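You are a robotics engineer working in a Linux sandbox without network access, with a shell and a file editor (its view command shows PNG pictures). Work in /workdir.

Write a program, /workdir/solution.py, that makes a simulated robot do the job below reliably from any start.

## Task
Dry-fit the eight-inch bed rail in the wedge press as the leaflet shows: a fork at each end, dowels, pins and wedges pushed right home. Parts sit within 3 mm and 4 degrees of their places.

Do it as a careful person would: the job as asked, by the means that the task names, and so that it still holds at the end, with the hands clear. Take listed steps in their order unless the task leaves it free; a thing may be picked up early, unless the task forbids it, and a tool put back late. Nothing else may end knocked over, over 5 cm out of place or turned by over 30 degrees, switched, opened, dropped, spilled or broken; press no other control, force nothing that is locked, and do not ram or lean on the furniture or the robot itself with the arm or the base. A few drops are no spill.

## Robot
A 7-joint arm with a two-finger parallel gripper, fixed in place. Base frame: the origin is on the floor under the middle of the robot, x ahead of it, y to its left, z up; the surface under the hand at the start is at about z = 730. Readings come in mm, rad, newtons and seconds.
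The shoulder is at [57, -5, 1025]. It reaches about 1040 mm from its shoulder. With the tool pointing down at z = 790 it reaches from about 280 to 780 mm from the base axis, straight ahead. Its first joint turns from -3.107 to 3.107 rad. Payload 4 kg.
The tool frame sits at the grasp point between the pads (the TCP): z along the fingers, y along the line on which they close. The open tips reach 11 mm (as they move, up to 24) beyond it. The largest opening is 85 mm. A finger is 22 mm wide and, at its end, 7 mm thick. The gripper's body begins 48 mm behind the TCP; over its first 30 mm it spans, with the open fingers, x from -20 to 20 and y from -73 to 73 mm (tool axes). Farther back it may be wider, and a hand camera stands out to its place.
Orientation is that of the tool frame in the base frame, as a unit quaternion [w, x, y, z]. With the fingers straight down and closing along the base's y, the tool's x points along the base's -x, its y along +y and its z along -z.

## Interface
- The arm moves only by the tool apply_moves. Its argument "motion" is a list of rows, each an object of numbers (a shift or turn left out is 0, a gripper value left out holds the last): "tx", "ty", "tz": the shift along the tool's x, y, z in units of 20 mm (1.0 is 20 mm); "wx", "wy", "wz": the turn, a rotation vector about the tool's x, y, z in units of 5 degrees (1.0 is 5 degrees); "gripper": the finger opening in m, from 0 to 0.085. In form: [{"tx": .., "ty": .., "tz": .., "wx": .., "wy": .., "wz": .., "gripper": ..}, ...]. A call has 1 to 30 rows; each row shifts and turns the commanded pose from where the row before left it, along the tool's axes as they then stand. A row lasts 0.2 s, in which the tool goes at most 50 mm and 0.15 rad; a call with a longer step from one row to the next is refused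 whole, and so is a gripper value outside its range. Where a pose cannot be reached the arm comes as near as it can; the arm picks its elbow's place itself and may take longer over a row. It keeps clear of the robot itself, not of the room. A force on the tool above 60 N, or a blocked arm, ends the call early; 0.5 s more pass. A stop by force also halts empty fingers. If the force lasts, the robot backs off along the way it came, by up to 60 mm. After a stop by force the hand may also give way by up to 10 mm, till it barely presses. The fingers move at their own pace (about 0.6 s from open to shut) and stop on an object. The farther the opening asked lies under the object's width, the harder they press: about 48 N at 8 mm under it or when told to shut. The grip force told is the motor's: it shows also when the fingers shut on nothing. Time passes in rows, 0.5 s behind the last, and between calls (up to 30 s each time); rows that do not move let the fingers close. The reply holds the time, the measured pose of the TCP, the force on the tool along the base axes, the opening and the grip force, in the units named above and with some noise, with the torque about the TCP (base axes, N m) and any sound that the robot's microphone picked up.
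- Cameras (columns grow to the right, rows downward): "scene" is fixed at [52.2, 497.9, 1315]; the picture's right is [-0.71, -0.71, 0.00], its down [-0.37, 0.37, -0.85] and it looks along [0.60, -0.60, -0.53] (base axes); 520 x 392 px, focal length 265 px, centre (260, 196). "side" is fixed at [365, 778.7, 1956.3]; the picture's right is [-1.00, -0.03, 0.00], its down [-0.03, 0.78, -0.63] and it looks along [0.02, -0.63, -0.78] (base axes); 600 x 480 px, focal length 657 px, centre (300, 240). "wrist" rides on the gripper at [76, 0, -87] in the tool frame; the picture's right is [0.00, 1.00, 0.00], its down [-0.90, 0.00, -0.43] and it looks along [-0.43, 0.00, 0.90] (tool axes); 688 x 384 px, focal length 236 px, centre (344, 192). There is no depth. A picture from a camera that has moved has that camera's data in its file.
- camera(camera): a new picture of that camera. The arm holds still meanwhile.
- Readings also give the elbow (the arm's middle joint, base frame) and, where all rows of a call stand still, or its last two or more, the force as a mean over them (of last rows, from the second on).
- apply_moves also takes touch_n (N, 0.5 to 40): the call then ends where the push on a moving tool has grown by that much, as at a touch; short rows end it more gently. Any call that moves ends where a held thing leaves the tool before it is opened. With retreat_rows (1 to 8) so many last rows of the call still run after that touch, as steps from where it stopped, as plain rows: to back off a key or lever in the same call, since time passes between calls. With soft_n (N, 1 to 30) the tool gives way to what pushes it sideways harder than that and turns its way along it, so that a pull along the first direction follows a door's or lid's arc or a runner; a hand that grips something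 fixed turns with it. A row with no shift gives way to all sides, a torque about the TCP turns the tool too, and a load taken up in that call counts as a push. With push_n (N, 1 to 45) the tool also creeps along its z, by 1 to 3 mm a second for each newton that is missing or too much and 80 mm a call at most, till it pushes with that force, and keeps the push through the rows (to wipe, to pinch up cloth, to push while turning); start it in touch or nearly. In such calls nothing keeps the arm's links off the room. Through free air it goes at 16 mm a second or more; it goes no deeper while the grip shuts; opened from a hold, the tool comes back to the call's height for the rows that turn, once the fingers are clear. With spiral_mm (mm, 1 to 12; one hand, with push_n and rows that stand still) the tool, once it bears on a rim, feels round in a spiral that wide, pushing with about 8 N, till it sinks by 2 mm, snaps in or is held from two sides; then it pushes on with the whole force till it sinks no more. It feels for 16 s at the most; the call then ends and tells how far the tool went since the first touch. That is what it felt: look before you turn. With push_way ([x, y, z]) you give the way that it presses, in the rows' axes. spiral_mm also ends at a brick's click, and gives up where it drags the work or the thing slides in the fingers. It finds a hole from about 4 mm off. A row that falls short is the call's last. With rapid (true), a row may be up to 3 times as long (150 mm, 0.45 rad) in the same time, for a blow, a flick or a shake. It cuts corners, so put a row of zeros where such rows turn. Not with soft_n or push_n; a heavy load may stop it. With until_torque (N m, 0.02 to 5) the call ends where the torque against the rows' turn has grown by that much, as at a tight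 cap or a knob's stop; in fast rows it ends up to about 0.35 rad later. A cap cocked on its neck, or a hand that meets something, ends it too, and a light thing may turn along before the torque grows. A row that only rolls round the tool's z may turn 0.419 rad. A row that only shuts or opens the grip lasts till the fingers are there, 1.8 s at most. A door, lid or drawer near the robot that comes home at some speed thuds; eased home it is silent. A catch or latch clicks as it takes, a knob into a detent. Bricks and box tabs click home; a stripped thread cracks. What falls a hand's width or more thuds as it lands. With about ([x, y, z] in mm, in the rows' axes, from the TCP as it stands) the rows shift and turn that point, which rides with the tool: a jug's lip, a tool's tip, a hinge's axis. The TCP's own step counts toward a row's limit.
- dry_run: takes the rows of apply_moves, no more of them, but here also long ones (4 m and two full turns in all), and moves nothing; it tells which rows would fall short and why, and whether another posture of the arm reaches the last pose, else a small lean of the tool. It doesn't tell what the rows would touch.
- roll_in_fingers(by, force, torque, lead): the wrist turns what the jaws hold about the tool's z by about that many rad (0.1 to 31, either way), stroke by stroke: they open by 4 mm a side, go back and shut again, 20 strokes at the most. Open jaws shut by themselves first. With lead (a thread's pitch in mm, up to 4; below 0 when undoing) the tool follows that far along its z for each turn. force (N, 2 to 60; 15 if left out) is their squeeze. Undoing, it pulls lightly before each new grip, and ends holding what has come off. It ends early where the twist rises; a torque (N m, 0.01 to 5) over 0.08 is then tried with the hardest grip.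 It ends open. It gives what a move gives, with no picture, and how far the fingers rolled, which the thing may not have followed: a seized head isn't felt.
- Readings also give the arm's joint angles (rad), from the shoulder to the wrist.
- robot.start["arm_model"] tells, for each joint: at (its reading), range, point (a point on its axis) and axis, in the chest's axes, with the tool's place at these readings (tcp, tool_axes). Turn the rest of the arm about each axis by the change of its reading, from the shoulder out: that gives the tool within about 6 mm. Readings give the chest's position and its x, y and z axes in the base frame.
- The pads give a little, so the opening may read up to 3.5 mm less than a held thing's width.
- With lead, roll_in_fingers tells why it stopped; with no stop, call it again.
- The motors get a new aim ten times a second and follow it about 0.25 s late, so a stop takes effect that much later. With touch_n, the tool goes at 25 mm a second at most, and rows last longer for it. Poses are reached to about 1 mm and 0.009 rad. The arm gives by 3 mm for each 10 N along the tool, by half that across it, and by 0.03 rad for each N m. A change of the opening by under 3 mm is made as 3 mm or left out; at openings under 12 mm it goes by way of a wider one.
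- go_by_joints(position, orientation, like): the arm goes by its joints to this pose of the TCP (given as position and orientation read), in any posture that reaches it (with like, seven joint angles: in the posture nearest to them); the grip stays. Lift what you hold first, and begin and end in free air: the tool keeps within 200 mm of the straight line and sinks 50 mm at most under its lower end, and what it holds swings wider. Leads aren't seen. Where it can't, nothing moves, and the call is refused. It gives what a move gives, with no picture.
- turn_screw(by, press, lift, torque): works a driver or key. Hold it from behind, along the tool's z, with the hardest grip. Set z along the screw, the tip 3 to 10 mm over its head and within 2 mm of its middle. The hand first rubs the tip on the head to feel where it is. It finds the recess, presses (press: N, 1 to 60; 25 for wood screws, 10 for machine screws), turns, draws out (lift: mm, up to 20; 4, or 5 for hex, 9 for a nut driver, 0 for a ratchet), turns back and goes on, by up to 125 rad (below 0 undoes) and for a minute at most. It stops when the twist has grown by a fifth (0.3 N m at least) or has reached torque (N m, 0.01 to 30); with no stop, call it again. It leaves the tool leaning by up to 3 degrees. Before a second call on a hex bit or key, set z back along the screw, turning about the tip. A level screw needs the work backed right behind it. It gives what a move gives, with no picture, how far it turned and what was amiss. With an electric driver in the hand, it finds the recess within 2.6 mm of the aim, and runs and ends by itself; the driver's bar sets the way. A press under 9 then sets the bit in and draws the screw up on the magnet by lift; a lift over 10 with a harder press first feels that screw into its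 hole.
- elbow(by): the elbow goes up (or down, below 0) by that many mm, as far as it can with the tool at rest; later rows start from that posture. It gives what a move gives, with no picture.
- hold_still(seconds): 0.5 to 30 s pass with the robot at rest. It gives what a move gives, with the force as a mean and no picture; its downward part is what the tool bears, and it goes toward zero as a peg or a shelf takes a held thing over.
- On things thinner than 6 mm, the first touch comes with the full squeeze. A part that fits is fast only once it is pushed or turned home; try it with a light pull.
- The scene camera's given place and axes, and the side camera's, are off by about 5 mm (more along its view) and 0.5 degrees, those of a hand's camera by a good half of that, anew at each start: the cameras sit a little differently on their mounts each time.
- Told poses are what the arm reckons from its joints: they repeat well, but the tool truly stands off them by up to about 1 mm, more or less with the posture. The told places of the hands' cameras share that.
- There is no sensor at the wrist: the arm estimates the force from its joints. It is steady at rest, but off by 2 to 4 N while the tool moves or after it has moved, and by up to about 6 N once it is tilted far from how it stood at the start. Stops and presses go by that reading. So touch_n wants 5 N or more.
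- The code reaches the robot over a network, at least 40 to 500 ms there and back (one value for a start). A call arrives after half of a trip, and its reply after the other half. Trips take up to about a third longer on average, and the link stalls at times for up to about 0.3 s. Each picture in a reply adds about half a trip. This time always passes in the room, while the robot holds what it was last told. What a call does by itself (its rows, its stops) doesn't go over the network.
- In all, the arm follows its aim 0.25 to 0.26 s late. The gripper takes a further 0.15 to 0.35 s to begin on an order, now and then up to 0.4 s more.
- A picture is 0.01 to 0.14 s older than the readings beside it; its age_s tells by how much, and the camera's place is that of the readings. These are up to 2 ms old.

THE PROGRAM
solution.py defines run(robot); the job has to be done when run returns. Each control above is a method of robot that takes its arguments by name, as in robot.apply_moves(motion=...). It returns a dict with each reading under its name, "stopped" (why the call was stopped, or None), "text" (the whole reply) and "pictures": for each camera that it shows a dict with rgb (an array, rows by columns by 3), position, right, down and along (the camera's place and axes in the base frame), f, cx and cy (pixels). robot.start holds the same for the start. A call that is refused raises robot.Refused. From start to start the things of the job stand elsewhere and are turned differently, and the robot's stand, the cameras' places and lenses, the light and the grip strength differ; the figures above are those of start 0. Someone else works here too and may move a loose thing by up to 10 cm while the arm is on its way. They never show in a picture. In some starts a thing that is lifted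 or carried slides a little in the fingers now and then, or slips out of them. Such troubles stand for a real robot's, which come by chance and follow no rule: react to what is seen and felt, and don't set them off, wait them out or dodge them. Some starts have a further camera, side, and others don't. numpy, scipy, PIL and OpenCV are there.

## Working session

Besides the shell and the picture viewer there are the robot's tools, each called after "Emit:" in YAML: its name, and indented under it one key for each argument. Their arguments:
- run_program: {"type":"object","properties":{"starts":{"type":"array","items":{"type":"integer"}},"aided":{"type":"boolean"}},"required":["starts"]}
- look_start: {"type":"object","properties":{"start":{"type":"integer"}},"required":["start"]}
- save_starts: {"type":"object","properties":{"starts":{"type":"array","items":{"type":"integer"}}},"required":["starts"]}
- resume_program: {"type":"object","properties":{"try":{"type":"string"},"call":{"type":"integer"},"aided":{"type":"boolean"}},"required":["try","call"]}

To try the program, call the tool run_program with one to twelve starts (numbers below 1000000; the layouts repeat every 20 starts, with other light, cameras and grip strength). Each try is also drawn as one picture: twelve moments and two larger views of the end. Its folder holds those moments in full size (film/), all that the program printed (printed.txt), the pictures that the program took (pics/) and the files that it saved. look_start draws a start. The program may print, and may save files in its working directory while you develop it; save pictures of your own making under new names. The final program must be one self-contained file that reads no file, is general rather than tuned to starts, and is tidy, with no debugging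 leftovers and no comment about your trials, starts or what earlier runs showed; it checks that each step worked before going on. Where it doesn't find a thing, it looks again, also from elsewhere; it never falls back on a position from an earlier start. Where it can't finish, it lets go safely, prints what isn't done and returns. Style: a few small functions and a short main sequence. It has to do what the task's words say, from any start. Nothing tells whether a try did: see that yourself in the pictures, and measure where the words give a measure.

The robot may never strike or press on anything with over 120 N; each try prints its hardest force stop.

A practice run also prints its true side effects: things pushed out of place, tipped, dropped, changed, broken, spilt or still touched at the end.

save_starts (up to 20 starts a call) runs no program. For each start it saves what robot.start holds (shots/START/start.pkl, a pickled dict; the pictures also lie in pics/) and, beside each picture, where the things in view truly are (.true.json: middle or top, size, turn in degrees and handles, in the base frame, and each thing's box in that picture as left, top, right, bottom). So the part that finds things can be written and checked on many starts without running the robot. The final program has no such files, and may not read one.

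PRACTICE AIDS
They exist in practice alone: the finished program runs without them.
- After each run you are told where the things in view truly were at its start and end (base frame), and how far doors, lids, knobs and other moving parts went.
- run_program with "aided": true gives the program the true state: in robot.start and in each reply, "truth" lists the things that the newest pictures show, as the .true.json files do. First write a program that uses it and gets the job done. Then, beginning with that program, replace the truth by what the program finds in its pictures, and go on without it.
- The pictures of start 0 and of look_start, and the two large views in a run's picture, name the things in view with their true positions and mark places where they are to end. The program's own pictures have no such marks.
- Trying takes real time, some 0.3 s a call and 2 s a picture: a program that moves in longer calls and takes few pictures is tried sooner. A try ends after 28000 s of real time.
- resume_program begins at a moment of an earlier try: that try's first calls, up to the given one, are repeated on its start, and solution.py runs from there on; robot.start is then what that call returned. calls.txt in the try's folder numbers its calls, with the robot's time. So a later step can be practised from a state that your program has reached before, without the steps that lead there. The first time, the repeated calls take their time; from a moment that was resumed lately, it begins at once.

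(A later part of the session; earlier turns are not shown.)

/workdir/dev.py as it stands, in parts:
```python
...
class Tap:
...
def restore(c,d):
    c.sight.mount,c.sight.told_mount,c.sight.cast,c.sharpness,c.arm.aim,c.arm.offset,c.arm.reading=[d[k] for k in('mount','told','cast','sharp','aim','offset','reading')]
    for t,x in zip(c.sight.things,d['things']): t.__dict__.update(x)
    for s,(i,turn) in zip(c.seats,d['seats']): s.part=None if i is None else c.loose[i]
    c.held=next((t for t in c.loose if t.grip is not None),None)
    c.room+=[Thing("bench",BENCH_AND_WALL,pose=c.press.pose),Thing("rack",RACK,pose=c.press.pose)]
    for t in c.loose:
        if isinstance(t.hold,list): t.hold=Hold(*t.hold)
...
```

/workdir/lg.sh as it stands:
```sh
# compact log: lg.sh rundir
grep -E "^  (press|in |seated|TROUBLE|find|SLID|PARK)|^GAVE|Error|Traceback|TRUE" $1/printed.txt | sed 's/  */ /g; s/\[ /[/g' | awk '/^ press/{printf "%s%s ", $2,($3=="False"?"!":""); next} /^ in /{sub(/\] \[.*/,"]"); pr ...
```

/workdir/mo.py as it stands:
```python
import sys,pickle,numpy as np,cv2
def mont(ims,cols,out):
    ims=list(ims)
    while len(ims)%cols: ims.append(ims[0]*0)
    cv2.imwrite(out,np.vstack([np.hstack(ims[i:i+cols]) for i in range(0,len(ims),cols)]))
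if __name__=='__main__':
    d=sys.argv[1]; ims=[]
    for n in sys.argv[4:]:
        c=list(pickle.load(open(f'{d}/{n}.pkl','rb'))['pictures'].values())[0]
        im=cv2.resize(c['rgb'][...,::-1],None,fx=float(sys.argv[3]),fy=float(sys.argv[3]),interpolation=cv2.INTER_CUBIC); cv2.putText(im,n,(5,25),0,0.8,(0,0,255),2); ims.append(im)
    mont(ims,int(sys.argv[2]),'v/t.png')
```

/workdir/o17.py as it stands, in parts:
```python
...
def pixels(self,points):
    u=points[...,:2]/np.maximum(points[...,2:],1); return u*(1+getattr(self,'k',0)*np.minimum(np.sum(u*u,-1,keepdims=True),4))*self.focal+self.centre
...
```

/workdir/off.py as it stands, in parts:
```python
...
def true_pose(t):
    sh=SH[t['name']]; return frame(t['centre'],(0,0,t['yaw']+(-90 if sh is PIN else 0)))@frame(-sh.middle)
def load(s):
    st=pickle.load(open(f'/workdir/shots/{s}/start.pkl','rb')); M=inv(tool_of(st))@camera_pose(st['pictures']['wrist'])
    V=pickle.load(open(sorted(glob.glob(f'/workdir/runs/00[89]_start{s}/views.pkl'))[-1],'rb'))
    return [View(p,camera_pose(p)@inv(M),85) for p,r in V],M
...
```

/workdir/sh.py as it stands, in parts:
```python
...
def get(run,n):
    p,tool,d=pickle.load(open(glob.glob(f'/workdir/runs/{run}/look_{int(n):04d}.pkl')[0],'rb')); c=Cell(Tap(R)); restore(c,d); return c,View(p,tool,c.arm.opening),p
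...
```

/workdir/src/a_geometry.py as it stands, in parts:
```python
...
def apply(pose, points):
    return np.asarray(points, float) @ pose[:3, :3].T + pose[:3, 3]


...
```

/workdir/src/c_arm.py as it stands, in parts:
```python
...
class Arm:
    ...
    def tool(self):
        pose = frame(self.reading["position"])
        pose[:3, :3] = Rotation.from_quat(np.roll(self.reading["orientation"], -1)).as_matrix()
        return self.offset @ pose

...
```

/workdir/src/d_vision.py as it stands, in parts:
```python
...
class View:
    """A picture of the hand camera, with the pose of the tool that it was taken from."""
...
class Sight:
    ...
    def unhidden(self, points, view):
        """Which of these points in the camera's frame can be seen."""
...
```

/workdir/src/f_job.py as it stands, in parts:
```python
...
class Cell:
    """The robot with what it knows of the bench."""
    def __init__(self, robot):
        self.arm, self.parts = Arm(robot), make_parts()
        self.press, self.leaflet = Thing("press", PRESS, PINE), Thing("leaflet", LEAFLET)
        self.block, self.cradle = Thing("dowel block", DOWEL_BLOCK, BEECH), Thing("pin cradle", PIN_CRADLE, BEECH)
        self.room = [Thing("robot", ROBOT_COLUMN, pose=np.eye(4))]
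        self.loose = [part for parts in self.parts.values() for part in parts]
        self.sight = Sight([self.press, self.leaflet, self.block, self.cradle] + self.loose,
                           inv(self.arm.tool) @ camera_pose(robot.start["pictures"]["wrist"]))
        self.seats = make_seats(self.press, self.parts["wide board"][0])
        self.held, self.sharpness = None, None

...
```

```bash
cd /workdir; for r in runs/026_*; do echo -n "${r: -3} "; grep -E "^  (in dowel|press|seated [0-9]* dowel|in narrow)" $r/printed.txt | sed 's/  */ /g; s/\[ /[/g' | awk '/in narrow/{exit} /in dowel/{gsub(/\[/,""); printf "(%s,%s,%s)", $5,$6,$7; f=0; n=0; next} /press/{n++; split($2,a,"/"); if(a[2]>f)f=a[2]; l=a[1]; next} /seated/{printf "%d:%d>%s | ", n,f,l}'; echo; done; awk '/^== 1 /{f=1} /^== 2 /{exit} f' runs/026_start108/printed.txt | grep -v -E "miss|reg |TRUE off.*batten" | cut -c1-170 | head -40
```

```text
100 (-0.03,-0.24,7.31)7:20>-0.9 | (-0.03,-0.74,7.35)7:19>-1.5 | (-0.51,-0.92,20.52)(-0.01,0.35,20.36)(-0.06,-1.46,20.28)(0.73,-0.15,12.52)12:20>-0.8 | (-0.77,-0.28,12.27)13:34>-1.3 | (0.4,0.16,11.93)12:21>-1.3 | (-0.07,-0.33,7.29)7:21>-1.5 | 
101 (0.41,-0.56,7.98)7:21>-0.6 | (-0.86,-0.73,8.26)8:24>-0.8 | (1.57,-0.93,13.32)14:35>-1.1 | (-0.29,-0.56,12.73)13:33>-0.3 | (0.37,-0.7,13.04)14:30>-0.7 | (-0.79,-0.38,11.41)13:26>-1.0 | 
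102 (0.18,-0.64,7.76)8:23>-0.7 | (-0.5,-0.81,7.98)9:26>-0.9 | (0.87,-0.77,12.64)13:32>-0.3 | (-0.36,-0.15,7.76)8:21>-0.5 | (-0.07,-0.39,8.14)8:23>-0.7 | (-0.6,-0.7,7.76)8:20>-0.6 | 
103 (-0.06,-0.49,7.5)8:20>-0.1 | (-0.26,-0.89,15.82)14:32>-0.5 | (0.88,-0.6,12.16)11:20>-0.5 | (-0.65,-0.15,12.42)13:30>-0.1 | (-0.37,0.23,7.63)8:22>-0.5 | (-0.53,0.03,11.93)14:25>-0.8 | 
105 (-1.28,-1.18,12.29)11:24>-0.4 | (0.17,0.19,12.29)14:31>-1.4 | (-1.41,-0.28,11.4)13:34>-1.4 | (0.08,-0.71,11.26)14:35>-0.4 | (-0.87,-0.2,6.56)7:18>-0.7 | 
108 (-1.9,-0.07,12.47)26:42>-4.7 | (1.2,-0.43,13.61)(1.79,0.74,17.7)(-0.75,-1.12,11.84)(2.6,-0.05,10.16)11:19>-0.0 | (-0.24,-0.88,21.28)(-0.23,0.76,13.41)13:25>-0.3 | (-0.58,0.23,11.39)11:21>-0.3 | (0.04,-0.5,6.62)8:20>-0.4 | (-0.55,-0.89,13.04)14:29>0.6 | 
109 (0.01,-1.29,12.25)11:24>0.0 | (0.17,-0.61,6.86)7:20>-1.3 | (0.64,-0.17,12.22)14:27>-0.8 | (-1.21,-1.1,11.3)12:23>-1.1 | (0.55,-0.88,11.14)13:29>-0.3 | (0.12,-1.13,7.46)7:19>-1.1 | 
111 (0.69,-1.19,8.52)6:18>-0.2 | (-0.14,-0.33,7.56)7:22>-1.8 | (1.12,-0.29,12.81)12:28>-0.5 | (-0.89,-0.04,12.73)13:28>-1.0 | (0.32,-1.04,12.35)14:38>-0.0 | (-0.91,-0.66,12.16)13:29>-0.8 | 
112 (0.88,-0.44,7.24)7:17>-1.1 | (0.15,-0.82,7.55)8:20>-1.2 | (0.21,-0.09,6.84)8:23>-1.5 | (-0.27,-0.74,12.19)13:27>-1.1 | (0.62,-0.99,7.45)7:17>-1.1 | (0.49,-0.32,7.5)8:24>-1.1 | 
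115 (-0.21,-0.64,12.79)12:27>-1.1 | (-0.22,-0.19,12.41)11:23>-1.1 | (0.47,-0.15,11.65)12:28>-1.1 | (-0.68,-0.14,11.02)13:32>-1.3 | (0.2,-0.64,6.76)6:20>-0.1 | (0.72,-0.87,15.53)14:34>-1.2 | 
117 (-0.39,-0.38,7.66)8:18>-0.4 | (-0.31,-0.82,11.83)12:19>-1.4 | (-0.63,-0.48,7.35)8:18>-0.8 | (-0.12,-0.44,15.31)15:32>-0.8 | (0.16,-0.28,6.86)8:17>-1.0 | (-0.01,-0.41,7.09)9:23>-1.2 | 
118 (-0.33,-0.16,7.41)8:24>-0.1 | (0.02,-0.86,14.82)14:33>-1.0 | (-0.22,-0.83,11.83)11:21>-0.4 | (-1.23,-0.65,11.74)12:24>-0.6 | (-0.06,-0.47,11.7)12:23>-0.7 | (0.08,-0.41,7.24)7:20>-0.5 | 
== 1 call 48 t=108.1 cpu=34
  hold dowel 29.9 [-59.99 -19.99   0.03] 24
   sees 51 dowel 1.1 55 [-0.27 -0.    0.   -0.    0.   -0.05]
   sees 53 dowel 1.13 87 [-0.09 -0.01 -0.01  0.    0.    1.02]
  shut 9.7 40.0 [-0.8 -3.9  0. ]
   true held 59 dowel [ 0.36  1.93 -0.65] tilt 1
   grip 59 dowel 0.45 169 [ 0.03  0.11  0.01  0.    0.   -0.  ] free 0.64 [-0.85  0.13  1.17  0.    1.4  -0.  ] 9.7
  SLID
   true held 62 dowel [-0.38 -0.88 -0.45] tilt 1
   grip 62 dowel 0.57 169 [-0.01 -0.11 -0.01  0.    0.   -0.  ] free 0.69 [-1.84 -0.09  2.03  0.    2.85 -0.01] 9.7
  SLID
   true held 64 dowel [ 1.67 -0.83 -1.96] tilt 4
   grip 64 dowel 0.5 169 [-0.04 -0.05 -0.02  0.   -0.    0.  ] free 0.64 [-0.48  0.02  0.67  0.   -0.96 -0.  ] 9.7
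  SLID
  mouth [-0.6   0.   -0.67  0.02  0.73 -0.19]
  in dowel (0, 0) [-1.9  -0.07 12.47  0.22  0.23  0.07] [-4.  -3.3  0. ] stopped in row 1: th
  press 6.4/3 True [-4.11 -0.15 -5.23 -0.27 -0.07  0.11] [-4.46 -0.81 -1.02]
  press 6.4/6 True [-4.02 -0.25 -5.27 -0.33 -0.33  0.2 ] [-6.46 -1.31 -3.64]
  press 6.4/10 True [-3.84  0.15 -5.35  0.27 -0.58  0.32] [-8.52  0.99 -6.9 ]
  press 6.4/13 True [-3.84  0.35 -5.35 -0.08 -0.07  0.23] [-11.95   1.58  -8.79]
  press 5.9/19 True [-2.81  0.45 -5.25 -0.41 -0.15 -0.2 ] [-14.76   0.98 -14.33]
  press 5.4/23 True [-2.43  0.55 -4.87 -0.19 -0.31  0.09] [-15.73   1.19 -17.84]
  press 3.7/26 True [-1.3   0.35 -3.5  -0.06 -0.15 -0.1 ] [-17.28   1.79 -20.44]
  poke 16.143329017489293 [  0.   -15.01   0.03]
  press 13.6/5 True [ -3.7    0.98 -13.08  -0.52  -0.53   0.27] [-2.12  0.3  -4.82]
  press 13.6/8 True [ -4.09   0.88 -12.97  -0.19   0.14   0.23] [-4.39  1.79 -6.69]
  press 13.5/10 True [ -3.96   0.38 -12.9    0.12  -0.36   0.11] [-4.74  1.4  -8.77]
  press 13.2/13 True [ -4.08   1.08 -12.56  -0.57  -0.04  -0.13] [ -5.8    1.59 -11.59]
  press 13.1/16 True [ -3.76   0.88 -12.54  -0.13  -0.61   0.06] [ -6.61   4.49 -14.59]
  press 13.2/20 True [ -3.98   0.38 -12.59  -0.37  -0.04   0.17] [ -8.87   4.09 -18.02]
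  press 12.8/23 True [ -3.69   1.18 -12.25   0.04  -0.44   0.12] [ -9.32   2.09 -21.62]
  press 12.9/28 True [ -3.91   0.98 -12.3   -0.37  -0.04   0.17] [-11.04   3.49 -25.72]
  press 12.7/31 True [ -3.95   1.18 -12.08  -0.45  -0.28   0.18] [-12.     4.39 -29.29]
  press 12.9/37 True [ -4.     0.08 -12.27  -0.11  -0.2   -0.35] [-14.05   4.79 -34.23]
  press 12.8/40 True [ -3.88  -0.32 -12.2    0.22  -0.28   0.26] [-15.6    3.89 -36.92]
  press 12.3/42 True [ -4.24   1.98 -11.59  -0.71  -0.36   0.05] [-17.27   7.39 -39.27]
  TEXT 92 joints allow a turn about the tool's z of: [5.76, -1.745] | stops so far: 1 | stopped in row 1: the arm was blocked; the commanded pose is now the measured one 
  press 12.8/-5 False [ -2.82   2.48 -12.48  -0.63  -0.28   0.04] [1.6  1.   4.44]
  press 10.3/1 True [-2.55  0.08 -9.97 -0.03 -0.37  0.21] [ 0.99  0.8  -1.71]
  press 7.3/1 True [-1.87  0.18 -7.04  0.21  0.22  0.18] [-0.75  2.1  -0.84]
```

```bash
cd /workdir; for r in runs/026_start100 runs/026_start101 runs/026_start105 runs/022_start37; do sh lg.sh $r 400 | grep "in dowel" | sed 's/ seated.*//' | head -5; echo; done;  awk '/^== 2 /{f=1} /^== 5 /{exit} f' runs/026_start101/printed.txt | grep -E "hold|true held|mouth|in dowel|grip" | cut -c1-150 | head -40
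```

```text
 in dowel (0, 0) [-0.03 -0.24 7.31 -0.1 0.18 0.11] 6.4/3 5.8/9 5.1/11 4.3/13 -1.0/12 -1.0/15 -0.9/20 
 in dowel (0, 0) [-0.03 -0.74 7.35 -0.12 -0.04 -0.05] 5.8/1 5.5/5 4.7/9 3.8/14 -1.4/11 -1.4/14 -1.5/19 
 in dowel (0, 0) [-0.51 -0.92 20.52 0.22 0.03 -0.16]  in dowel (0.9, 0) [-0.01 0.35 20.36 0.22 0.03 -0.15]  in dowel (-0.9, 0) [-0.06 -1.46 20.28 0.22 0.03 -0.16]  in dowel (0, 1.2) [0.73 -0.15 12.52 -0.24 0.03 0.28] 6.5/4 6.3/9 3.1/8 1.3/11 0.3/15 0.2/20 7.2/4 5.7/8 5.3/11 4.1/16 -0.5/12 -0.8/17 
 in dowel (0, 0) [-0.77 -0.28 12.27 -0.25 0.3 -0.13] 3.9/1 3.7/6 1.8/8 1.1/13 6.7/-0 6.8/6 6.3/12 5.9/16 5.2/21 4.5/25 4.0/30 3.7/34 -1.3/1! 
 in dowel (0, 0) [0.4 0.16 11.93 -0.08 -0.08 -0.04] 5.2/6 2.8/7 1.2/10 0.2/13 -0.3/18 6.1/3 6.0/9 5.8/13 4.8/16 4.4/20 -1.3/17 -1.3/21 

 in dowel (0, 0) [0.41 -0.56 7.98 -0.15 -0.27 -0.03] 6.8/2 6.5/9 6.1/12 5.6/17 5.0/20 -0.6/19 -0.6/21 
 in dowel (0, 0) [-0.86 -0.73 8.26 -0.02 0.28 0.11] 7.3/2 7.2/7 6.8/11 6.1/15 5.3/20 4.7/24 -0.7/18 -0.8/24 
 in dowel (0, 0) [1.57 -0.93 13.32 -0. -0.23 0.19] 4.8/2 4.1/5 3.7/10 8.9/-0 8.6/5 8.1/8 8.0/11 6.9/15 6.4/20 5.7/26 5.3/29 4.7/34 -0.9/29 -1.1/35 
 in dowel (0, 0) [-0.29 -0.56 12.73 0.12 0.16 -0.19] 6.0/4 5.8/9 2.2/10 1.8/15 7.9/0 7.6/5 7.3/11 6.9/16 6.5/19 6.0/24 5.4/28 4.9/33 -0.3/1! 
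 in dowel (0, 0) [0.37 -0.7 13.04 0.14 -0.07 -0.23] 5.3/1 5.3/7 3.1/9 2.7/13 9.3/-1 7.8/3 7.5/9 7.4/12 6.6/17 6.3/21 5.7/26 5.2/30 -0.5/26 -0.7/30 

 in dowel (0, 0) [-1.28 -1.18 12.29 -0.37 0.19 -0.09] 3.0/1 2.5/7 1.8/10 7.4/4 7.0/9 6.4/10 5.9/16 5.2/19 4.6/22 -0.4/19 -0.4/24 
 in dowel (0, 0) [0.17 0.19 12.29 0.33 0.11 0.17] 5.9/4 4.6/9 1.8/10 1.1/14 7.2/3 7.2/8 6.7/11 6.3/16 6.0/19 5.4/22 5.1/27 4.7/31 -1.3/26 -1.4/31 
 in dowel (0, 0) [-1.41 -0.28 11.4 0.01 0.28 -0.31] 3.4/2 3.4/8 2.8/10 8.8/4 7.6/9 7.3/14 6.6/15 6.3/20 5.9/23 5.4/30 4.9/34 -1.2/29 -1.4/33 
 in dowel (0, 0) [0.08 -0.71 11.26 0.1 0.06 0.22] 4.3/1 4.2/8 1.8/11 1.4/14 7.6/1 7.4/7 7.2/12 6.9/14 6.4/18 5.9/21 5.4/26 5.0/31 4.4/35 -0.4/2! 
 in dowel (0, 0) [-0.87 -0.2 6.56 0.1 0.37 -0.01] 7.4/2 6.9/7 5.7/8 4.9/13 -0.2/8 -0.6/13 -0.7/18 

 in dowel (0, 0) [-0.49 -1.33 6.49 -0.17 0.31 -0.02] 7.1/1 7.0/5 6.7/8 6.1/13 5.6/15 0.1/12 0.1/16 -0.0/20 
 in dowel (0, 0) [-0.32 -0.67 5.74 -0.15 0.19 0.25] 6.2/2 6.0/6 5.7/12 5.0/15 4.4/17 -1.2/12 -1.4/16 -1.3/21 
 in dowel (0, 0) [-0.45 -0.64 15.04 -0.44 0.11 -0.01] 14.5/5 14.1/7 13.5/11 12.6/14 6.7/11 6.7/13 7.6/4 7.3/8 7.2/13 7.1/16 6.9/19 6.6/23 6.3/27 6.0/31 5.8/32 5.2/36 -0.9/31 -0.9/36 
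 in dowel (0, 0) [-0.26 -1.09 11.44 0.03 0.12 -0.02] 11.3/7 10.5/11 7.8/12 7.1/15 7.8/2 7.7/5 7.6/9 7.5/14 7.0/16 6.6/19 6.3/24 6.0/27 5.6/31 4.9/36 4.7/38 -0.9/34 -1.0/38 
 in dowel (0, 0) [-0.37 -0.01 6.83 -0.06 0.18 0.08] 7.3/3 7.2/8 6.8/12 6.6/16 5.9/18 5.3/21 -0.3/16 -0.4/20 

  hold dowel 27.9 [-164.89  -19.96   -0.14] 24
   true held 95 dowel [-0.64  0.61  0.86] tilt 0
   grip 95 dowel 0.65 174 [ 0.2   0.12  0.16 -0.    0.    0.  ] free 0.7 [ 0.1   0.17  0.58 -0.    0.36  0.  ] 9.6
   true held 99 dowel [-0.11 -0.97  0.9 ] tilt 0
   grip 99 dowel 0.48 174 [ 0.09 -0.02  0.07 -0.    0.    0.  ] free 0.47 [-0.06 -0.    0.36 -0.    0.28  0.  ] 9.6
   true held 101 dowel [-0.75 -1.19  1.47] tilt 0
   grip 101 dowel 0.48 174 [ 0.01 -0.03  0.03 -0.   -0.    0.  ] free 0.48 [-0.79 -0.05  1.06 -0.    0.41  0.  ] 9.6
  mouth [-0.58 -0.95 -0.08  0.12  0.2  -0.24]
  in dowel (0, 0) [-0.86 -0.73  8.26 -0.02  0.28  0.11] [-2.1 -3.1  6.2] None
  hold dowel 9.6 [-14.86  -0.1    0.1 ] 24
   true held 131 dowel [ 0.01 -0.71  0.59] tilt 0
   grip 131 dowel 0.46 126 [ 0.1   0.21  0.08 -0.   -0.   -0.  ] free 0.48 [-1.58  0.22  2.48 -0.    1.09 -0.  ] 9.6
   true held 134 dowel [-0.31  0.85  0.52] tilt 0
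   grip 134 dowel 0.48 126 [ 0.03  0.11  0.03 -0.   -0.   -0.  ] free 0.38 [-0.13 -0.88  0.79  0.    2.74  0.  ] 9.6
   true held 136 dowel [-0.12  0.11  1.59] tilt 0
   grip 136 dowel 0.42 126 [ 0.02 -0.12  0.02 -0.    0.    0.  ] free 0.44 [ 0.93 -1.15  7.4   0.    6.38  0.  ] 9.6
  mouth [ 0.97  0.91  0.44 -0.04  0.13 -0.36]
  in dowel (0, 0) [ 1.57 -0.93 13.32 -0.   -0.23  0.19] [ 1.9  0.8 -4.6] stopped in row 1: th
  hold dowel 9.0 [-74.86  -0.14  -0.04] 24
   true held 173 dowel [ 0.96 -0.75 -0.19] tilt 1
   grip 173 dowel 0.52 128 [-0.07  0.16 -0.06 -0.    0.   -0.  ] free 0.56 [-1.23  0.23  1.38 -0.    1.56  0.  ] 9.6
   true held 176 dowel [-0.05 -0.73 -0.16] tilt 0
   grip 176 dowel 0.49 128 [-0.09 -0.03 -0.07 -0.    0.    0.  ] free 0.5 [-0.38 -0.04  0.3  -0.    0.53  0.  ] 9.6
   true held 178 dowel [-0.12 -0.94  0.54] tilt 0
   grip 178 dowel 0.54 128 [-0.03  0.01 -0.02 -0.    0.    0.  ] free 0.56 [-0.22 -0.01  0.34 -0.    0.76  0.  ] 9.6
  mouth [ 0.02 -0.07  0.39  0.08  0.06  0.32]
  in dowel (0, 0) [-0.29 -0.56 12.73  0.12  0.16 -0.19] [ 0.9 -0.7 -3.4] stopped in row 1: th
```

```bash
cd /workdir; f(){ awk -v a="^== $2 " -v b="^== $3 " '$0~a{f=1} $0~b{exit} f' runs/026_start$1/printed.txt | grep -E "hold|true held|mouth|in |grip|press|sees|seated" | sed 's/  */ /g; s/\[ /[/g' | cut -c1-150; echo; }; f 102 0 1; f 100 10 11; f 111 10 11
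```

```text
 hold wide board 1.2 [-44.96 -0.02 0.09] 34
 sees 26 wide board 1.01 842 [-0.1 0.01 -0. 0. -0. 0.01]
 sees 28 wide board 1.0 864 [0.14 0.05 -0.02 -0. 0. -0. ]
 true held 34 wide board [0.78 1.37 0.76] tilt 0
 grip 34 wide board 0.93 897 [-0.09 0.12 0.31 0. -0. -0.18] free 0.94 [-0.14 0.13 0.55 0. 0.06 -0.18] 19.6
 true held 37 wide board [-0.42 0.65 0.25] tilt 0
 grip 37 wide board 0.91 896 [-0.01 0.09 0.14 0. -0. 0.03] free 0.91 [-0.04 0.09 0.22 0. -0.01 0.03] 19.6
 true held 39 wide board [-0.47 0.57 -0.1 ] tilt 0
 grip 39 wide board 0.81 895 [-0.01 0.02 0.06 0. -0. 0.01] free 0.86 [-0.12 0.03 0.15 -0. -0.16 0.03] 19.6
 true held 41 wide board [-0.66 0.76 -0.14] tilt 0
 grip 41 wide board 0.89 894 [-0.02 -0.01 0.05 -0. -0.01 0.02] free 0.9 [-0.1 -0. 0.08 -0. -0.15 0.02] 19.6
 mouth [1.04 0.48 -0.68 0.19 -0.18 -0.11]
 in wide board (0, 0) [-1.05 -0.6 35.56 -0.19 -0.2 -0.27] [-0.3 -1. -1.9] stopped in row 9: th
 true held 44 wide board [-0.17 0.18 0.37] tilt 1
 grip 44 wide board 0.87 893 [-0.29 0.17 -0.07 0. 0.02 0.05] free 0.9 [-0.18 0.18 0.03 0. 0.44 0.03] 19.6
 mouth [1.06 0.11 -1.06 -0.09 -0.24 -0.25]
 in wide board (0.9, 0) [-6.7 -0.08 26.03 0.2 0.11 -0.22] [0.2 2.2 -4.1] stopped in row 1: th
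 true held 48 wide board [2.63 0.5 0.06] tilt 6
 grip 48 wide board 0.23 853 [0. 0.31 -0.05 0. 0. 0.08] free 0.89 [-0.89 -0.1 -0.01 -0. 5.76 -0.08] 19.6
 mouth [11.43 0.41 1.03 -0.33 -5.97 -0.12]
 in wide board (-0.9, 0) [-7.15 -0.96 24.15 0.09 0.1 -0.06] [0.7 0.2 -3.7] stopped in row 2: th
 true held 52 wide board [3.13 0.61 -0.47] tilt 7
 grip 52 wide board 0.17 901 [-0.02 -0.09 -0.02 -0. -0. 0. ] free 0.88 [-1.33 0.11 -0.04 -0. 6.48 0.02] 19.6
 mouth [10.9 -0.01 0.99 0. -6.5 -0.08]
 in wide board (0, 1.2) [1.45 -1.24 37.69 -0.31 -0.38 -0.13] [0.4 0.1 -3.2] stopped in row 12: t
 true held 55 wide board [-0.23 -0.05 -0.07] tilt 1
 grip 55 wide board 0.89 860 [-0.25 -0.04 -0.21 -0. 0.04 0.01] free 0.91 [-0.04 -0.03 -0.03 0. 0.38 0.01] 19.6
 mouth [3.64 -0.76 -0.37 -0.21 -0.5 -0.22]
 in wide board (0, -1.2) [-2.67 -0.06 0.88 -0.06 0.47 -0.12] [-1.7 -0.3 3.3] None
 seated 60 wide board 0.88 871 [-0.92 -0.11 0.18 -0.06 0.26 -0.1 ]

 hold batten 17.7 [-89.79 -20.13 -0.18] 46
 sees 353 batten 1.13 511 [-1.92 -0.01 -0.06 0. -0. -0.05]
 sees 355 batten 0.76 654 [-1.51 -0.05 -0.22 0. -0. -0.04]
 true held 361 batten [-2.3 -0.23 2.42] tilt 0
 grip 361 batten 0.69 661 [-0.03 0.2 -0.09 0. 0.01 0.07] free 0.93 [0.27 -0.24 1.68 0. 0.04 0.05] 31.9
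 true held 363 batten [-2.07 -0.66 2.96] tilt 0
 grip 363 batten 0.46 631 [0.05 0.34 0.13 0. -0.01 0.06] free 0.92 [1.8 -0.05 2.42 -0. 0.21 -0.06] 31.9
 true held 365 batten [-4.32 -0.58 0.91] tilt 0
 grip 365 batten 0.93 618 [-0.02 -0.01 -0.06 0. -0. 0. ] free 0.94 [-0.04 -0.01 -0.23 0. -0.12 0. ] 31.9
 mouth [-0.94 0.73 0.41 0.02 -0.17 0.17]
 in batten (0, 0) [-0.03 -0.3 28.17 -0.12 -0.74 -0.21] [-0.2 -1.4 1.3] stopped in row 2: th
 press 28.2/5 True [-9.58 -0.5 -26.54 0. -0.07 0.02] [-1.74 0.62 -5. ]
 press 28.2/9 True [-9.58 -0.2 -26.53 0.08 -0.15 0.01] [-2.88 -0.77 -8.64]
 press 28.1/15 True [-9.63 -0.2 -26.41 0.16 0.25 -0.01] [-5.93 0.25 -14.01]
 press 28.1/21 True [-9.63 -0.2 -26.41 0.16 0.25 -0.01] [-7.82 0.77 -19.71]
 press 28.1/26 True [-9.63 -0.2 -26.41 0.33 0.42 0.04] [-9.68 0.78 -24.46]
 true held 375 batten [-4.99 -0.97 0.94] tilt 12
 grip 375 batten 0.21 618 [-0. -0.14 -0. 0. -0. 0.02] free 0.92 [0.06 -0.01 0.51 -0.01 -11.3 -0.1 ] 31.9
 mouth [3.58 0.06 0.01 -0.33 -11.49 0.02]
 in batten (0.9, 0) [-1.64 0.26 10.18 -0.19 0.56 0.13] [1.2 1.2 0. ] stopped in row 2: th
 press 9.0/4 True [0.19 -0.08 -9.14 -0.06 -0.01 -0.06] [3.08 0.8 -4.23]
 press 8.4/8 True [0.28 -0.58 -8.55 -0.13 0.23 0.11] [4.77 1.71 -8.95]
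 press 5.9/7 True [0.48 -0.59 -6.05 0.36 0.4 0.15] [6.05 0.4 -8.45]
 press 3.5/10 True [0.85 -0.9 -3.68 0.12 -0.01 0.25] [7.95 0.1 -11.18]
 press 2.5/12 True [0.91 -0. -2.67 0.35 0.23 0.07] [10.2 -1.7 -13.57]
 press 0.8/15 True [1.08 0.09 -0.98 0.18 -0.09 -0.08] [10.7 1.6 -16.87]
 press -2.3/15 True [1.07 -0.22 2.16 0.1 -0.17 -0.07] [11.87 2.4 -16.55]
 press -2.5/21 True [1. -0.32 2.38 -0.13 -0.09 0.11] [12.04 2.42 -23.16]
 seated 389 batten 0.96 649 [-0.31 0.81 -1.77 -0.03 0.11 0.03]

 hold batten 24.8 [91.3 -25.07 0.06] 46
 sees 363 batten 1.19 484 [0.65 -0.03 -0.04 -0. -0. 0.07]
 sees 366 batten 1.17 630 [1.04 -0.09 -0.3 -0. -0.01 0.01]
 true held 372 batten [2.65 0.58 -2.2 ] tilt 0
 grip 372 batten 0.87 661 [0.18 -0.13 0.4 -0. -0.05 -0.06] free 0.87 [-0.04 -0.14 0.45 -0. -0.17 -0.07] 32.0
 true held 375 batten [1.55 -0.61 -2.36] tilt 0
 grip 375 batten 0.84 662 [-0.07 0.12 -0.15 -0. 0.02 -0.09] free 0.86 [-0.66 0.11 0.07 0. 0.03 -0.1 ] 32.0
 true held 377 batten [1.73 -0.71 -1.65] tilt 1
 grip 377 batten 0.86 661 [-0.02 0.02 -0.04 -0. 0. -0.01] free 0.86 [-0.57 0.01 0.15 -0. -0.04 -0.01] 32.0
 mouth [-0.38 0.21 -0.71 0.29 0.05 0.01]
 in batten (0, 0) [-0.3 -0.13 27.58 -0.03 0.04 0.11] [1.5 1. 1.1] stopped in row 2: th
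 press 27.6/3 True [-11.48 -0.09 -25.08 0.21 0.11 -0.16] [-1.66 0.41 -3.08]
 press 27.5/9 True [-11.44 -0.09 -24.99 0.12 0.02 -0.23] [-3.28 0.32 -8.18]
 press 27.5/15 True [-11.53 -0.09 -24.95 0.06 -0.04 -0.13] [-5.64 1.43 -13.7 ]
 press 27.4/21 True [-11.39 -0.09 -24.9 0.23 -0.22 -0.08] [-8.36 2.44 -19.27]
 press 27.3/26 True [-11.35 -0.09 -24.81 0.07 -0.38 -0.05] [-10.66 3.25 -23.49]
 true held 387 batten [1.04 -0.68 -3.39] tilt 12
 grip 387 batten 0.06 661 [0. -0.19 0. 0. -0. 0.01] free 0.8 [2.49 0.07 -3.76 -0. 11.76 0.05] 32.0
 mouth [-7.38 0.19 2.85 0.03 11.86 -0.06]
 in batten (0.9, 0) [-0.17 0.15 -0.41 -0.12 -0.24 0.2 ] [2.5 -0.2 1.9] None
 seated 392 batten 0.85 587 [0.15 0.67 -0.41 -0.09 -0.21 0.13]
```

```bash
cd /workdir; for r in runs/026_*; do echo -n "${r: -3} "; grep -E "^  (in |seated|press)" $r/printed.txt | sed 's/  */ /g; s/\[ /[/g; s/ board/board/' | awk '/ in dowel/{k=0;next} / in /{k=1;i=index($0,"["); split(substr($0,i+1),a," "); printf "%s(%.1f,%.1f,%.1f) ", substr($2,1,1),a[1],a[2],a[3]; next} /seated.*(fork|narrow)/{i=index($0,"["); split(substr($0,i+1),a," "); printf "[%.1f] ", a[1]}' | cut -c1-260; echo; done;  awk '/^== 8 /{f=1} f' runs/026_start117/printed.txt | grep -E "TRUE|hold|true held.*fork|in |seated" | sed 's/  */ /g; s/\[ /[/g' | cut -c1-110 | awk '/TRUE/{k=$4 $5 $6 $7; if(k in S)next; S[k]=1} {print}' | head -30
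```

```text
100 w(0.2,-0.5,0.4) n(-1.0,-0.2,-0.4) [-0.8] f(-0.5,-0.2,-1.6) [-0.5] f(-0.5,-0.5,-0.9) [-0.2] b(-0.0,-0.3,28.2) b(-1.6,0.3,10.2) p(-0.1,1.1,-0.6) p(-0.2,0.8,-1.1) w(17.0,0.2,1.2) w(-17.7,0.5,1.1) 

101 w(-0.4,-0.4,-0.1) n(0.6,-0.1,-1.8) [-0.1] f(0.2,-0.3,-0.9) [-1.3] f(0.1,-0.9,-1.4) [1.7] b(-0.9,-0.1,-0.8) p(-0.2,0.6,-0.4) p(-0.2,0.6,0.4) w(18.3,0.2,0.5) w(-17.8,0.9,1.0) 

102 w(-1.1,-0.6,35.6) w(-6.7,-0.1,26.0) w(-7.2,-1.0,24.1) w(1.4,-1.2,37.7) w(-2.7,-0.1,0.9) n(-1.1,-0.4,-0.7) [-0.9] f(-0.1,-0.2,-0.9) [-0.1] f(-1.1,0.1,-0.7) [-0.4] b(0.5,-0.1,0.0) p(-0.6,28.4,0.4) p(-0.8,1.8,-0.9) w(17.8,0.1,0.9) w(-17.9,-0.3,0.8) 

103 w(0.3,-0.2,0.2) n(1.0,-0.3,-1.5) [0.1] f(0.2,0.0,-0.7) [-0.2] f(-0.1,-0.3,-1.4) [-0.1] b(-0.1,-0.2,-0.5) p(-0.3,2.0,-0.5) p(-0.8,0.7,-0.3) w(17.8,0.4,1.2) w(-17.3,-0.0,1.0) 

105 w(-0.4,-0.9,0.5) n(-0.4,-0.3,-0.9) [-0.3] f(-0.1,0.2,-0.5) [-0.2] f(-1.0,-0.2,-1.0) [-1.2] b(-0.4,0.1,3.2) p(-0.2,0.6,-0.9) p(-0.7,0.1,-0.5) w(17.7,-0.2,0.9) w(-17.6,-0.4,0.8) 

108 w(0.1,-0.4,0.3) n(0.4,-0.5,1.7) [0.3] f(0.9,-0.1,-0.7) [0.1] f(-0.8,-0.8,3.1) [-1.2] b(0.8,0.2,29.7) b(0.5,0.8,30.2) b(-0.2,-1.0,30.0) b(1.1,-0.5,30.0) b(-0.6,-0.9,30.4) b(0.6,0.7,31.0) b(0.4,-2.1,29.9) b(-0.4,-1.2,29.8) b(-0.3,-0.5,29.4) b(-0.3,-1.3,31.0) b(1

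109 w(0.5,-0.2,0.6) n(-0.3,-0.3,-1.3) [-0.2] f(-0.4,-0.5,-0.6) [-1.1] f(-0.0,-0.4,-1.2) [0.1] b(-0.4,-0.3,-0.4) p(-0.1,1.2,-0.7) p(-0.2,0.1,-0.3) w(18.0,0.1,-0.2) w(-18.2,-0.7,0.6) 

111 w(0.8,-0.2,0.3) n(-0.1,-0.1,-0.1) [-0.0] f(0.5,-0.9,-0.9) [-0.6] f(0.4,-0.6,-1.7) [0.2] b(-0.3,-0.1,27.6) b(-0.2,0.1,-0.4) p(0.6,0.2,-0.2) p(-0.0,-0.9,-0.1) w(17.6,-0.3,0.3) w(-17.6,0.3,1.3) 

112 w(-0.5,-0.1,1.0) n(0.7,0.0,-0.9) [0.8] f(-0.3,0.1,0.2) [-0.2] f(-0.3,-0.5,-1.2) [0.1] b(-0.2,-0.2,-0.1) p(0.1,0.7,-0.4) p(0.5,0.2,-0.2) w(18.0,0.3,0.8) w(-17.4,-0.2,0.4) 

115 w(-0.1,0.7,0.6) n(-0.1,0.4,-0.9) [0.0] f(-0.2,-0.1,-0.1) [1.3] f(-0.2,0.7,-0.7) [0.6] b(2.1,0.3,9.2) p(-0.3,1.4,-0.8) p(-0.7,1.3,-0.0) w(16.9,-0.5,1.4) w(-18.7,-0.3,0.8) 

117 w(-0.3,0.1,0.5) n(-0.0,-0.2,-0.9) [-0.2] f(-0.1,-0.1,-0.6) [0.2] f(0.1,0.4,0.2) [1.1] b(-0.3,-0.4,-0.3) p(-0.1,0.8,-0.4) p(-0.2,0.7,-0.1) w(18.0,0.3,0.3) w(-18.1,-0.4,-0.2) 

118 w(-0.2,-0.2,0.5) n(-1.1,0.2,-0.4) [-0.8] f(-0.8,0.2,-0.6) [-1.2] f(-0.2,-0.2,-0.5) [-0.3] b(-0.4,-0.5,-0.1) p(-0.4,0.6,-0.1) p(-1.0,0.3,0.1) w(18.6,-0.5,1.3) w(-18.0,-0.2,1.8) 

 hold fork 11.3 [-125.57 19.99 -0.02] 60
 true held 304 fork [-0.17 -0.88 -0.66] tilt 0
 true held 307 fork [1.36 0.23 -0.66] tilt 0
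 true held 309 fork [0.26 0.21 -0.61] tilt 0
 in fork (0, 0) [-0.12 -0.09 -0.63 -0.13 -0.13 0.03] [1.4 2. 3.6] None
 seated 314 fork 0.83 342 [0.18 -0.24 -2.07 0.02 -0.11 0.06]
 hold fork 13.5 [-125.01 24.99 -0.02] 60
 true held 327 fork [-0.36 -0.96 -0.35] tilt 0
 true held 329 fork [-0.16 -0.97 0.17] tilt 0
 true held 331 fork [-0.19 -0.48 -0.65] tilt 0
 in fork (0, 0) [0.1 0.44 0.23 -0.04 0.09 0.11] [-0.3 -1.3 2. ] None
 seated 336 fork 0.88 299 [1.09 -0.04 -2.07 -0.04 0.11 0.08]
 hold batten 2.2 [-131.03 -0. -0.02] 46
 TRUE off 340 fork [3.25 2.76 0.01] -135.0 0 [861.0, 965.0]
 in batten (0, 0) [-0.34 -0.37 -0.34 0.19 0.03 0.1 ] [1.1 -0.4 1.3] None
 seated 357 batten 0.92 685 [-0.36 -0.38 -2.02 0.19 0.14 0.07]
 hold pin 16.3 [-45.46 -0.02 0. ] 36
 sees 360 pin 0.75 189 [-0.34 -0.09 -0. 0. 0. 0.66]
 sees 362 pin 0.84 274 [0.08 0.13 0.03 -0. -0. 0.63]
 true held 368 pin [0.04 -0.16 -0.94] tilt 5
 grip 368 pin 0.6 593 [0.01 0.27 -0.08 -0. 0. 0.08] free 0.66 [0.04 0.3 -0.03 -0. 2.12 0.09] 21.6
 true held 371 pin [-0.06 0.18 -0.47] tilt 20
 grip 371 pin 0.76 594 [0.06 -0.01 -0.1 -0. 0. 0.04] free 0.8 [0.14 -0.02 -0.25 0. 0.77 0.03] 21.6
 true held 373 pin [-0.54 -0.13 -0.41] tilt 20
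 grip 373 pin 0.74 594 [0.04 -0.04 -0.05 -0. 0. 0.03] free 0.74 [0.17 -0.05 -0.25 0. 0.12 0.04] 21.6
 in pin (0, 0) [-0.06 0.8 -0.36 0.12 -0.03 0.03] [0.8 2.1 -1.4] stopped in row 3: th
 seated 385 pin 0.83 191 [-0.35 0.06 0.09 0.01 0. -0.05]
 hold pin 16.7 [-45.78 -0.02 0. ] 36
 sees 388 pin 0.76 184 [-0.36 -0.08 0. -0. -0. 0.83]
 sees 390 pin 0.86 277 [-0.08 -0.25 0.05 0. -0. 0.05]
```

```bash
cd /workdir; python sh.py 026_start108 1 2 0,0,688,384 4r 6r 12r 16r 18r 413r
```

```text
(no output)
```

View /workdir/v/t.png

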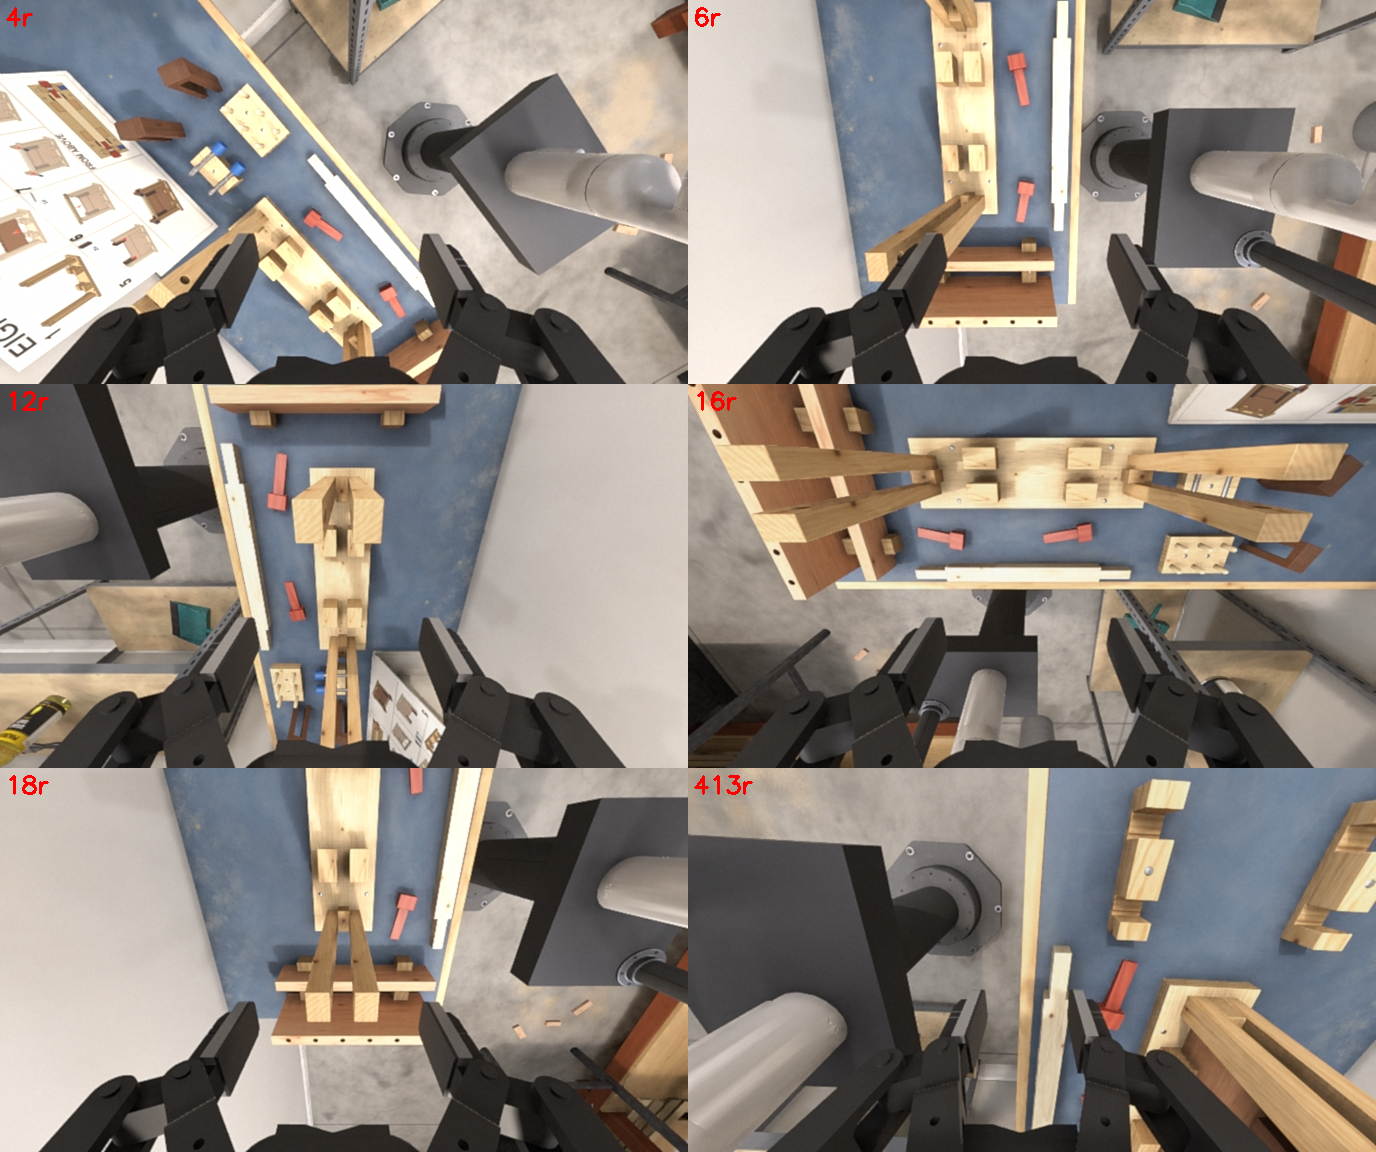

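```bash
cd /workdir; python sh.py 026_start108 4 3 290,200,400,330 56r 59 62 64 154r 154; cp v/t.png v/a.png; python sh.py 026_start101 4 3 290,200,400,330 131r 131 136; python -c "
import cv2,numpy as np
a=cv2.imread('v/a.png');b=cv2.imread('v/t.png');cv2.imwrite('v/t.png',cv2.resize(np.vstack([a,b]),None,fx=.7,fy=.7,interpolation=cv2.INTER_AREA))"
```

```text
(no output)
```

View /workdir/v/t.png

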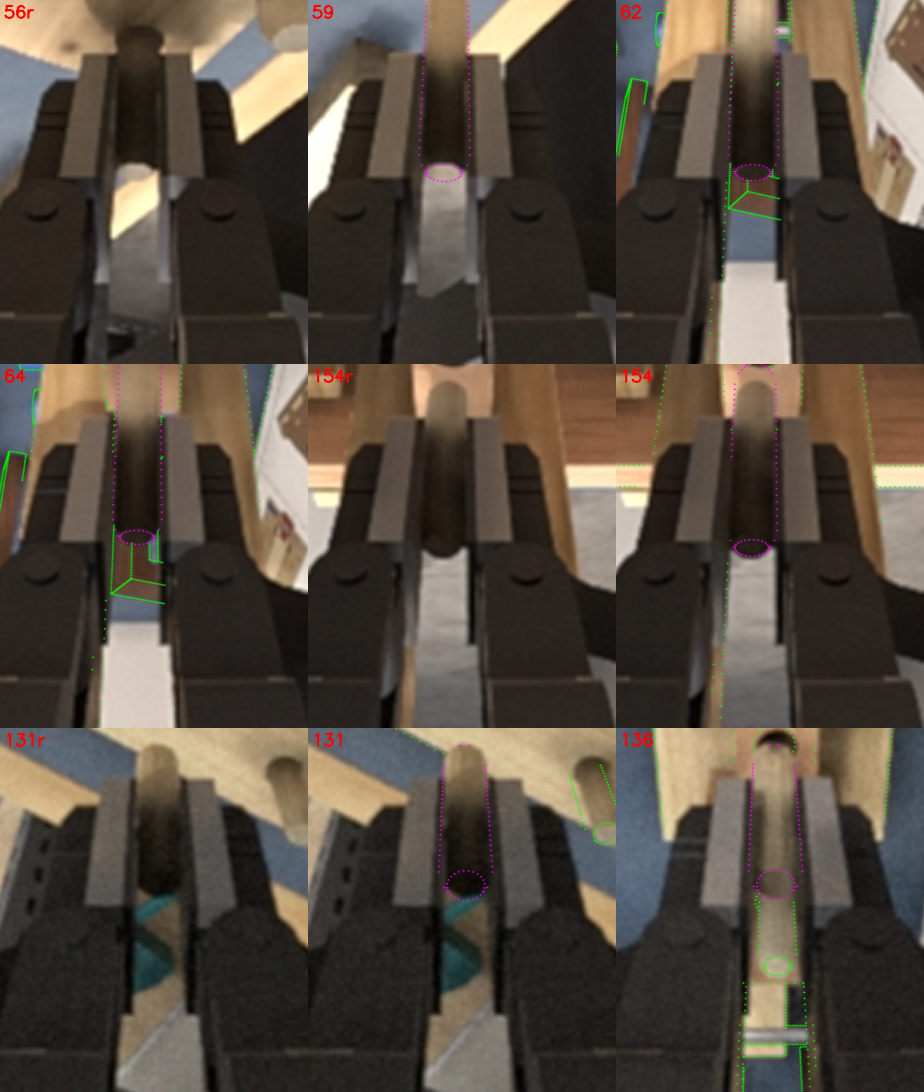

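```bash
cd /workdir; cat > o20.py <<'E'
# offline survey replay on run folders
from sh import *
import sys,json
from off import true_pose
def survey_views(run):
    fs=sorted(glob.glob(f'/workdir/runs/{run}/look_*.pkl'))[:11]; L=[pickle.load(open(f,'rb')) for f in fs]
    c=Cell(Tap(R)); restore(c,pickle.load(open(glob.glob(f'/workdir/runs/{run}/state_0.pkl')[0],'rb')))
    tr={}
    for l in L:
        for t in l[2].get('truth') or []: tr[(t['name'],tuple(t['centre']))]=t
    return c,[View(p,tool,85) for p,tool,d in L],list(tr.values()),L
if __name__=='__main__':
  for r in sorted(glob.glob('/workdir/runs/026_*')):
    c,V,tr,L=survey_views(r.split('/')[-1]); t=[t for t in tr if 'batten' in t['name']][0]; P=true_pose(t)
    pts=apply(P,[(x,y,22) for x in range(-150,150,10) for y in (-6,6)]); px=[]
    for v,l in zip(V,L):
        q=apply(inv(v.tool@c.sight.mount),pts); ok=c.sight.unhidden(q+(0,0,-3),v); u=v.pixels(q[ok]).round().astype(int); px+=list(l[0]['rgb'][u[:,1],u[:,0]])
    print(r[-3:],c.sight.cast,np.percentile(px,[10,50,90],axis=0).astype(int).tolist(),round(c.sharpness,2))
E
python o20.py; grep -h "found" runs/026_*/printed.txt | sed 's/ board/board/; s/dowel block/block/; s/pin cradle/cradle/' | awk '{a[$2]=a[$2]" "$3} END{for(k in a)print k,a[k]}'
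```

```text
100 [-0.02 -0.09  0.4 ] [[246, 237, 214], [254, 252, 231], [255, 255, 248]] 0.88
101 [-0.05  0.    0.29] [[227, 229, 202], [248, 249, 225], [255, 255, 252]] 0.78
102 [-0.11 -0.05  0.83] [[252, 252, 248], [255, 255, 254], [255, 255, 255]] 0.84
103 [ 0.01 -0.02  0.31] [[251, 242, 213], [254, 253, 230], [255, 255, 241]] 0.87
105 [-0.07 -0.02  0.19] [[238, 225, 194], [252, 243, 214], [255, 255, 233]] 0.88
108 [0.03 0.04 0.66] [[243, 241, 217], [254, 254, 236], [255, 255, 255]] 0.86
109 [-0.1  -0.03  0.2 ] [[238, 227, 197], [253, 244, 217], [255, 255, 241]] 0.88
111 [ 0.14  0.18 -0.35] [[230, 199, 155], [242, 212, 169], [255, 228, 183]] 0.84
112 [ 0.12 -0.01  0.06] [[238, 216, 184], [253, 235, 207], [255, 246, 220]] 0.87
115 [ 0.   -0.04  0.25] [[226, 212, 186], [240, 229, 203], [255, 252, 227]] 0.89
117 [-0.   -0.01 -0.02] [[208, 199, 176], [225, 215, 190], [241, 231, 206]] 0.88
118 [ 0.02 -0.01 -0.06] [[222, 204, 176], [238, 220, 192], [252, 234, 204]] 0.84
wedge  0.9 0.87 0.9 0.88 0.89 0.84 0.89 0.85 0.86 0.82 0.86 0.85 0.85 0.84 0.89 0.88 0.86 0.83 0.87 0.81 0.86 0.85 0.87 0.81
cradle  0.83 0.9 0.82 0.8 0.83 0.81 0.78 0.79 0.83 0.82 0.8 0.79
block  0.97 0.97 0.95 0.87 0.85 0.86 0.93 0.87 0.91 0.89 0.94 0.97
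batten  0.98 0.86 0.76 0.95 0.98 0.18 0.98 0.91 0.93 0.96 0.92 0.98
wideboard  0.84 0.84 0.77 0.78 0.83 0.8 0.9 0.89 0.91 0.77 0.86 0.93
narrowboard  0.91 0.94 0.91 0.91 0.9 0.84 0.87 0.95 0.93 0.87 0.89 0.97
pin  0.64 0.62 0.7 0.64 0.67 0.66 0.69 0.61 0.65 0.64 0.58 0.64 0.69 0.67 0.63 0.54 0.68 0.56 0.63 0.69 0.67 0.64 0.66 0.53
UP  69
fork  0.87 0.88 0.83 0.8 0.88 0.87 0.88 0.81 0.86 0.83 0.79 0.76 0.81 0.83 0.81 0.8 0.86 0.79 0.79 0.82 0.84 0.77 0.82 0.82
```

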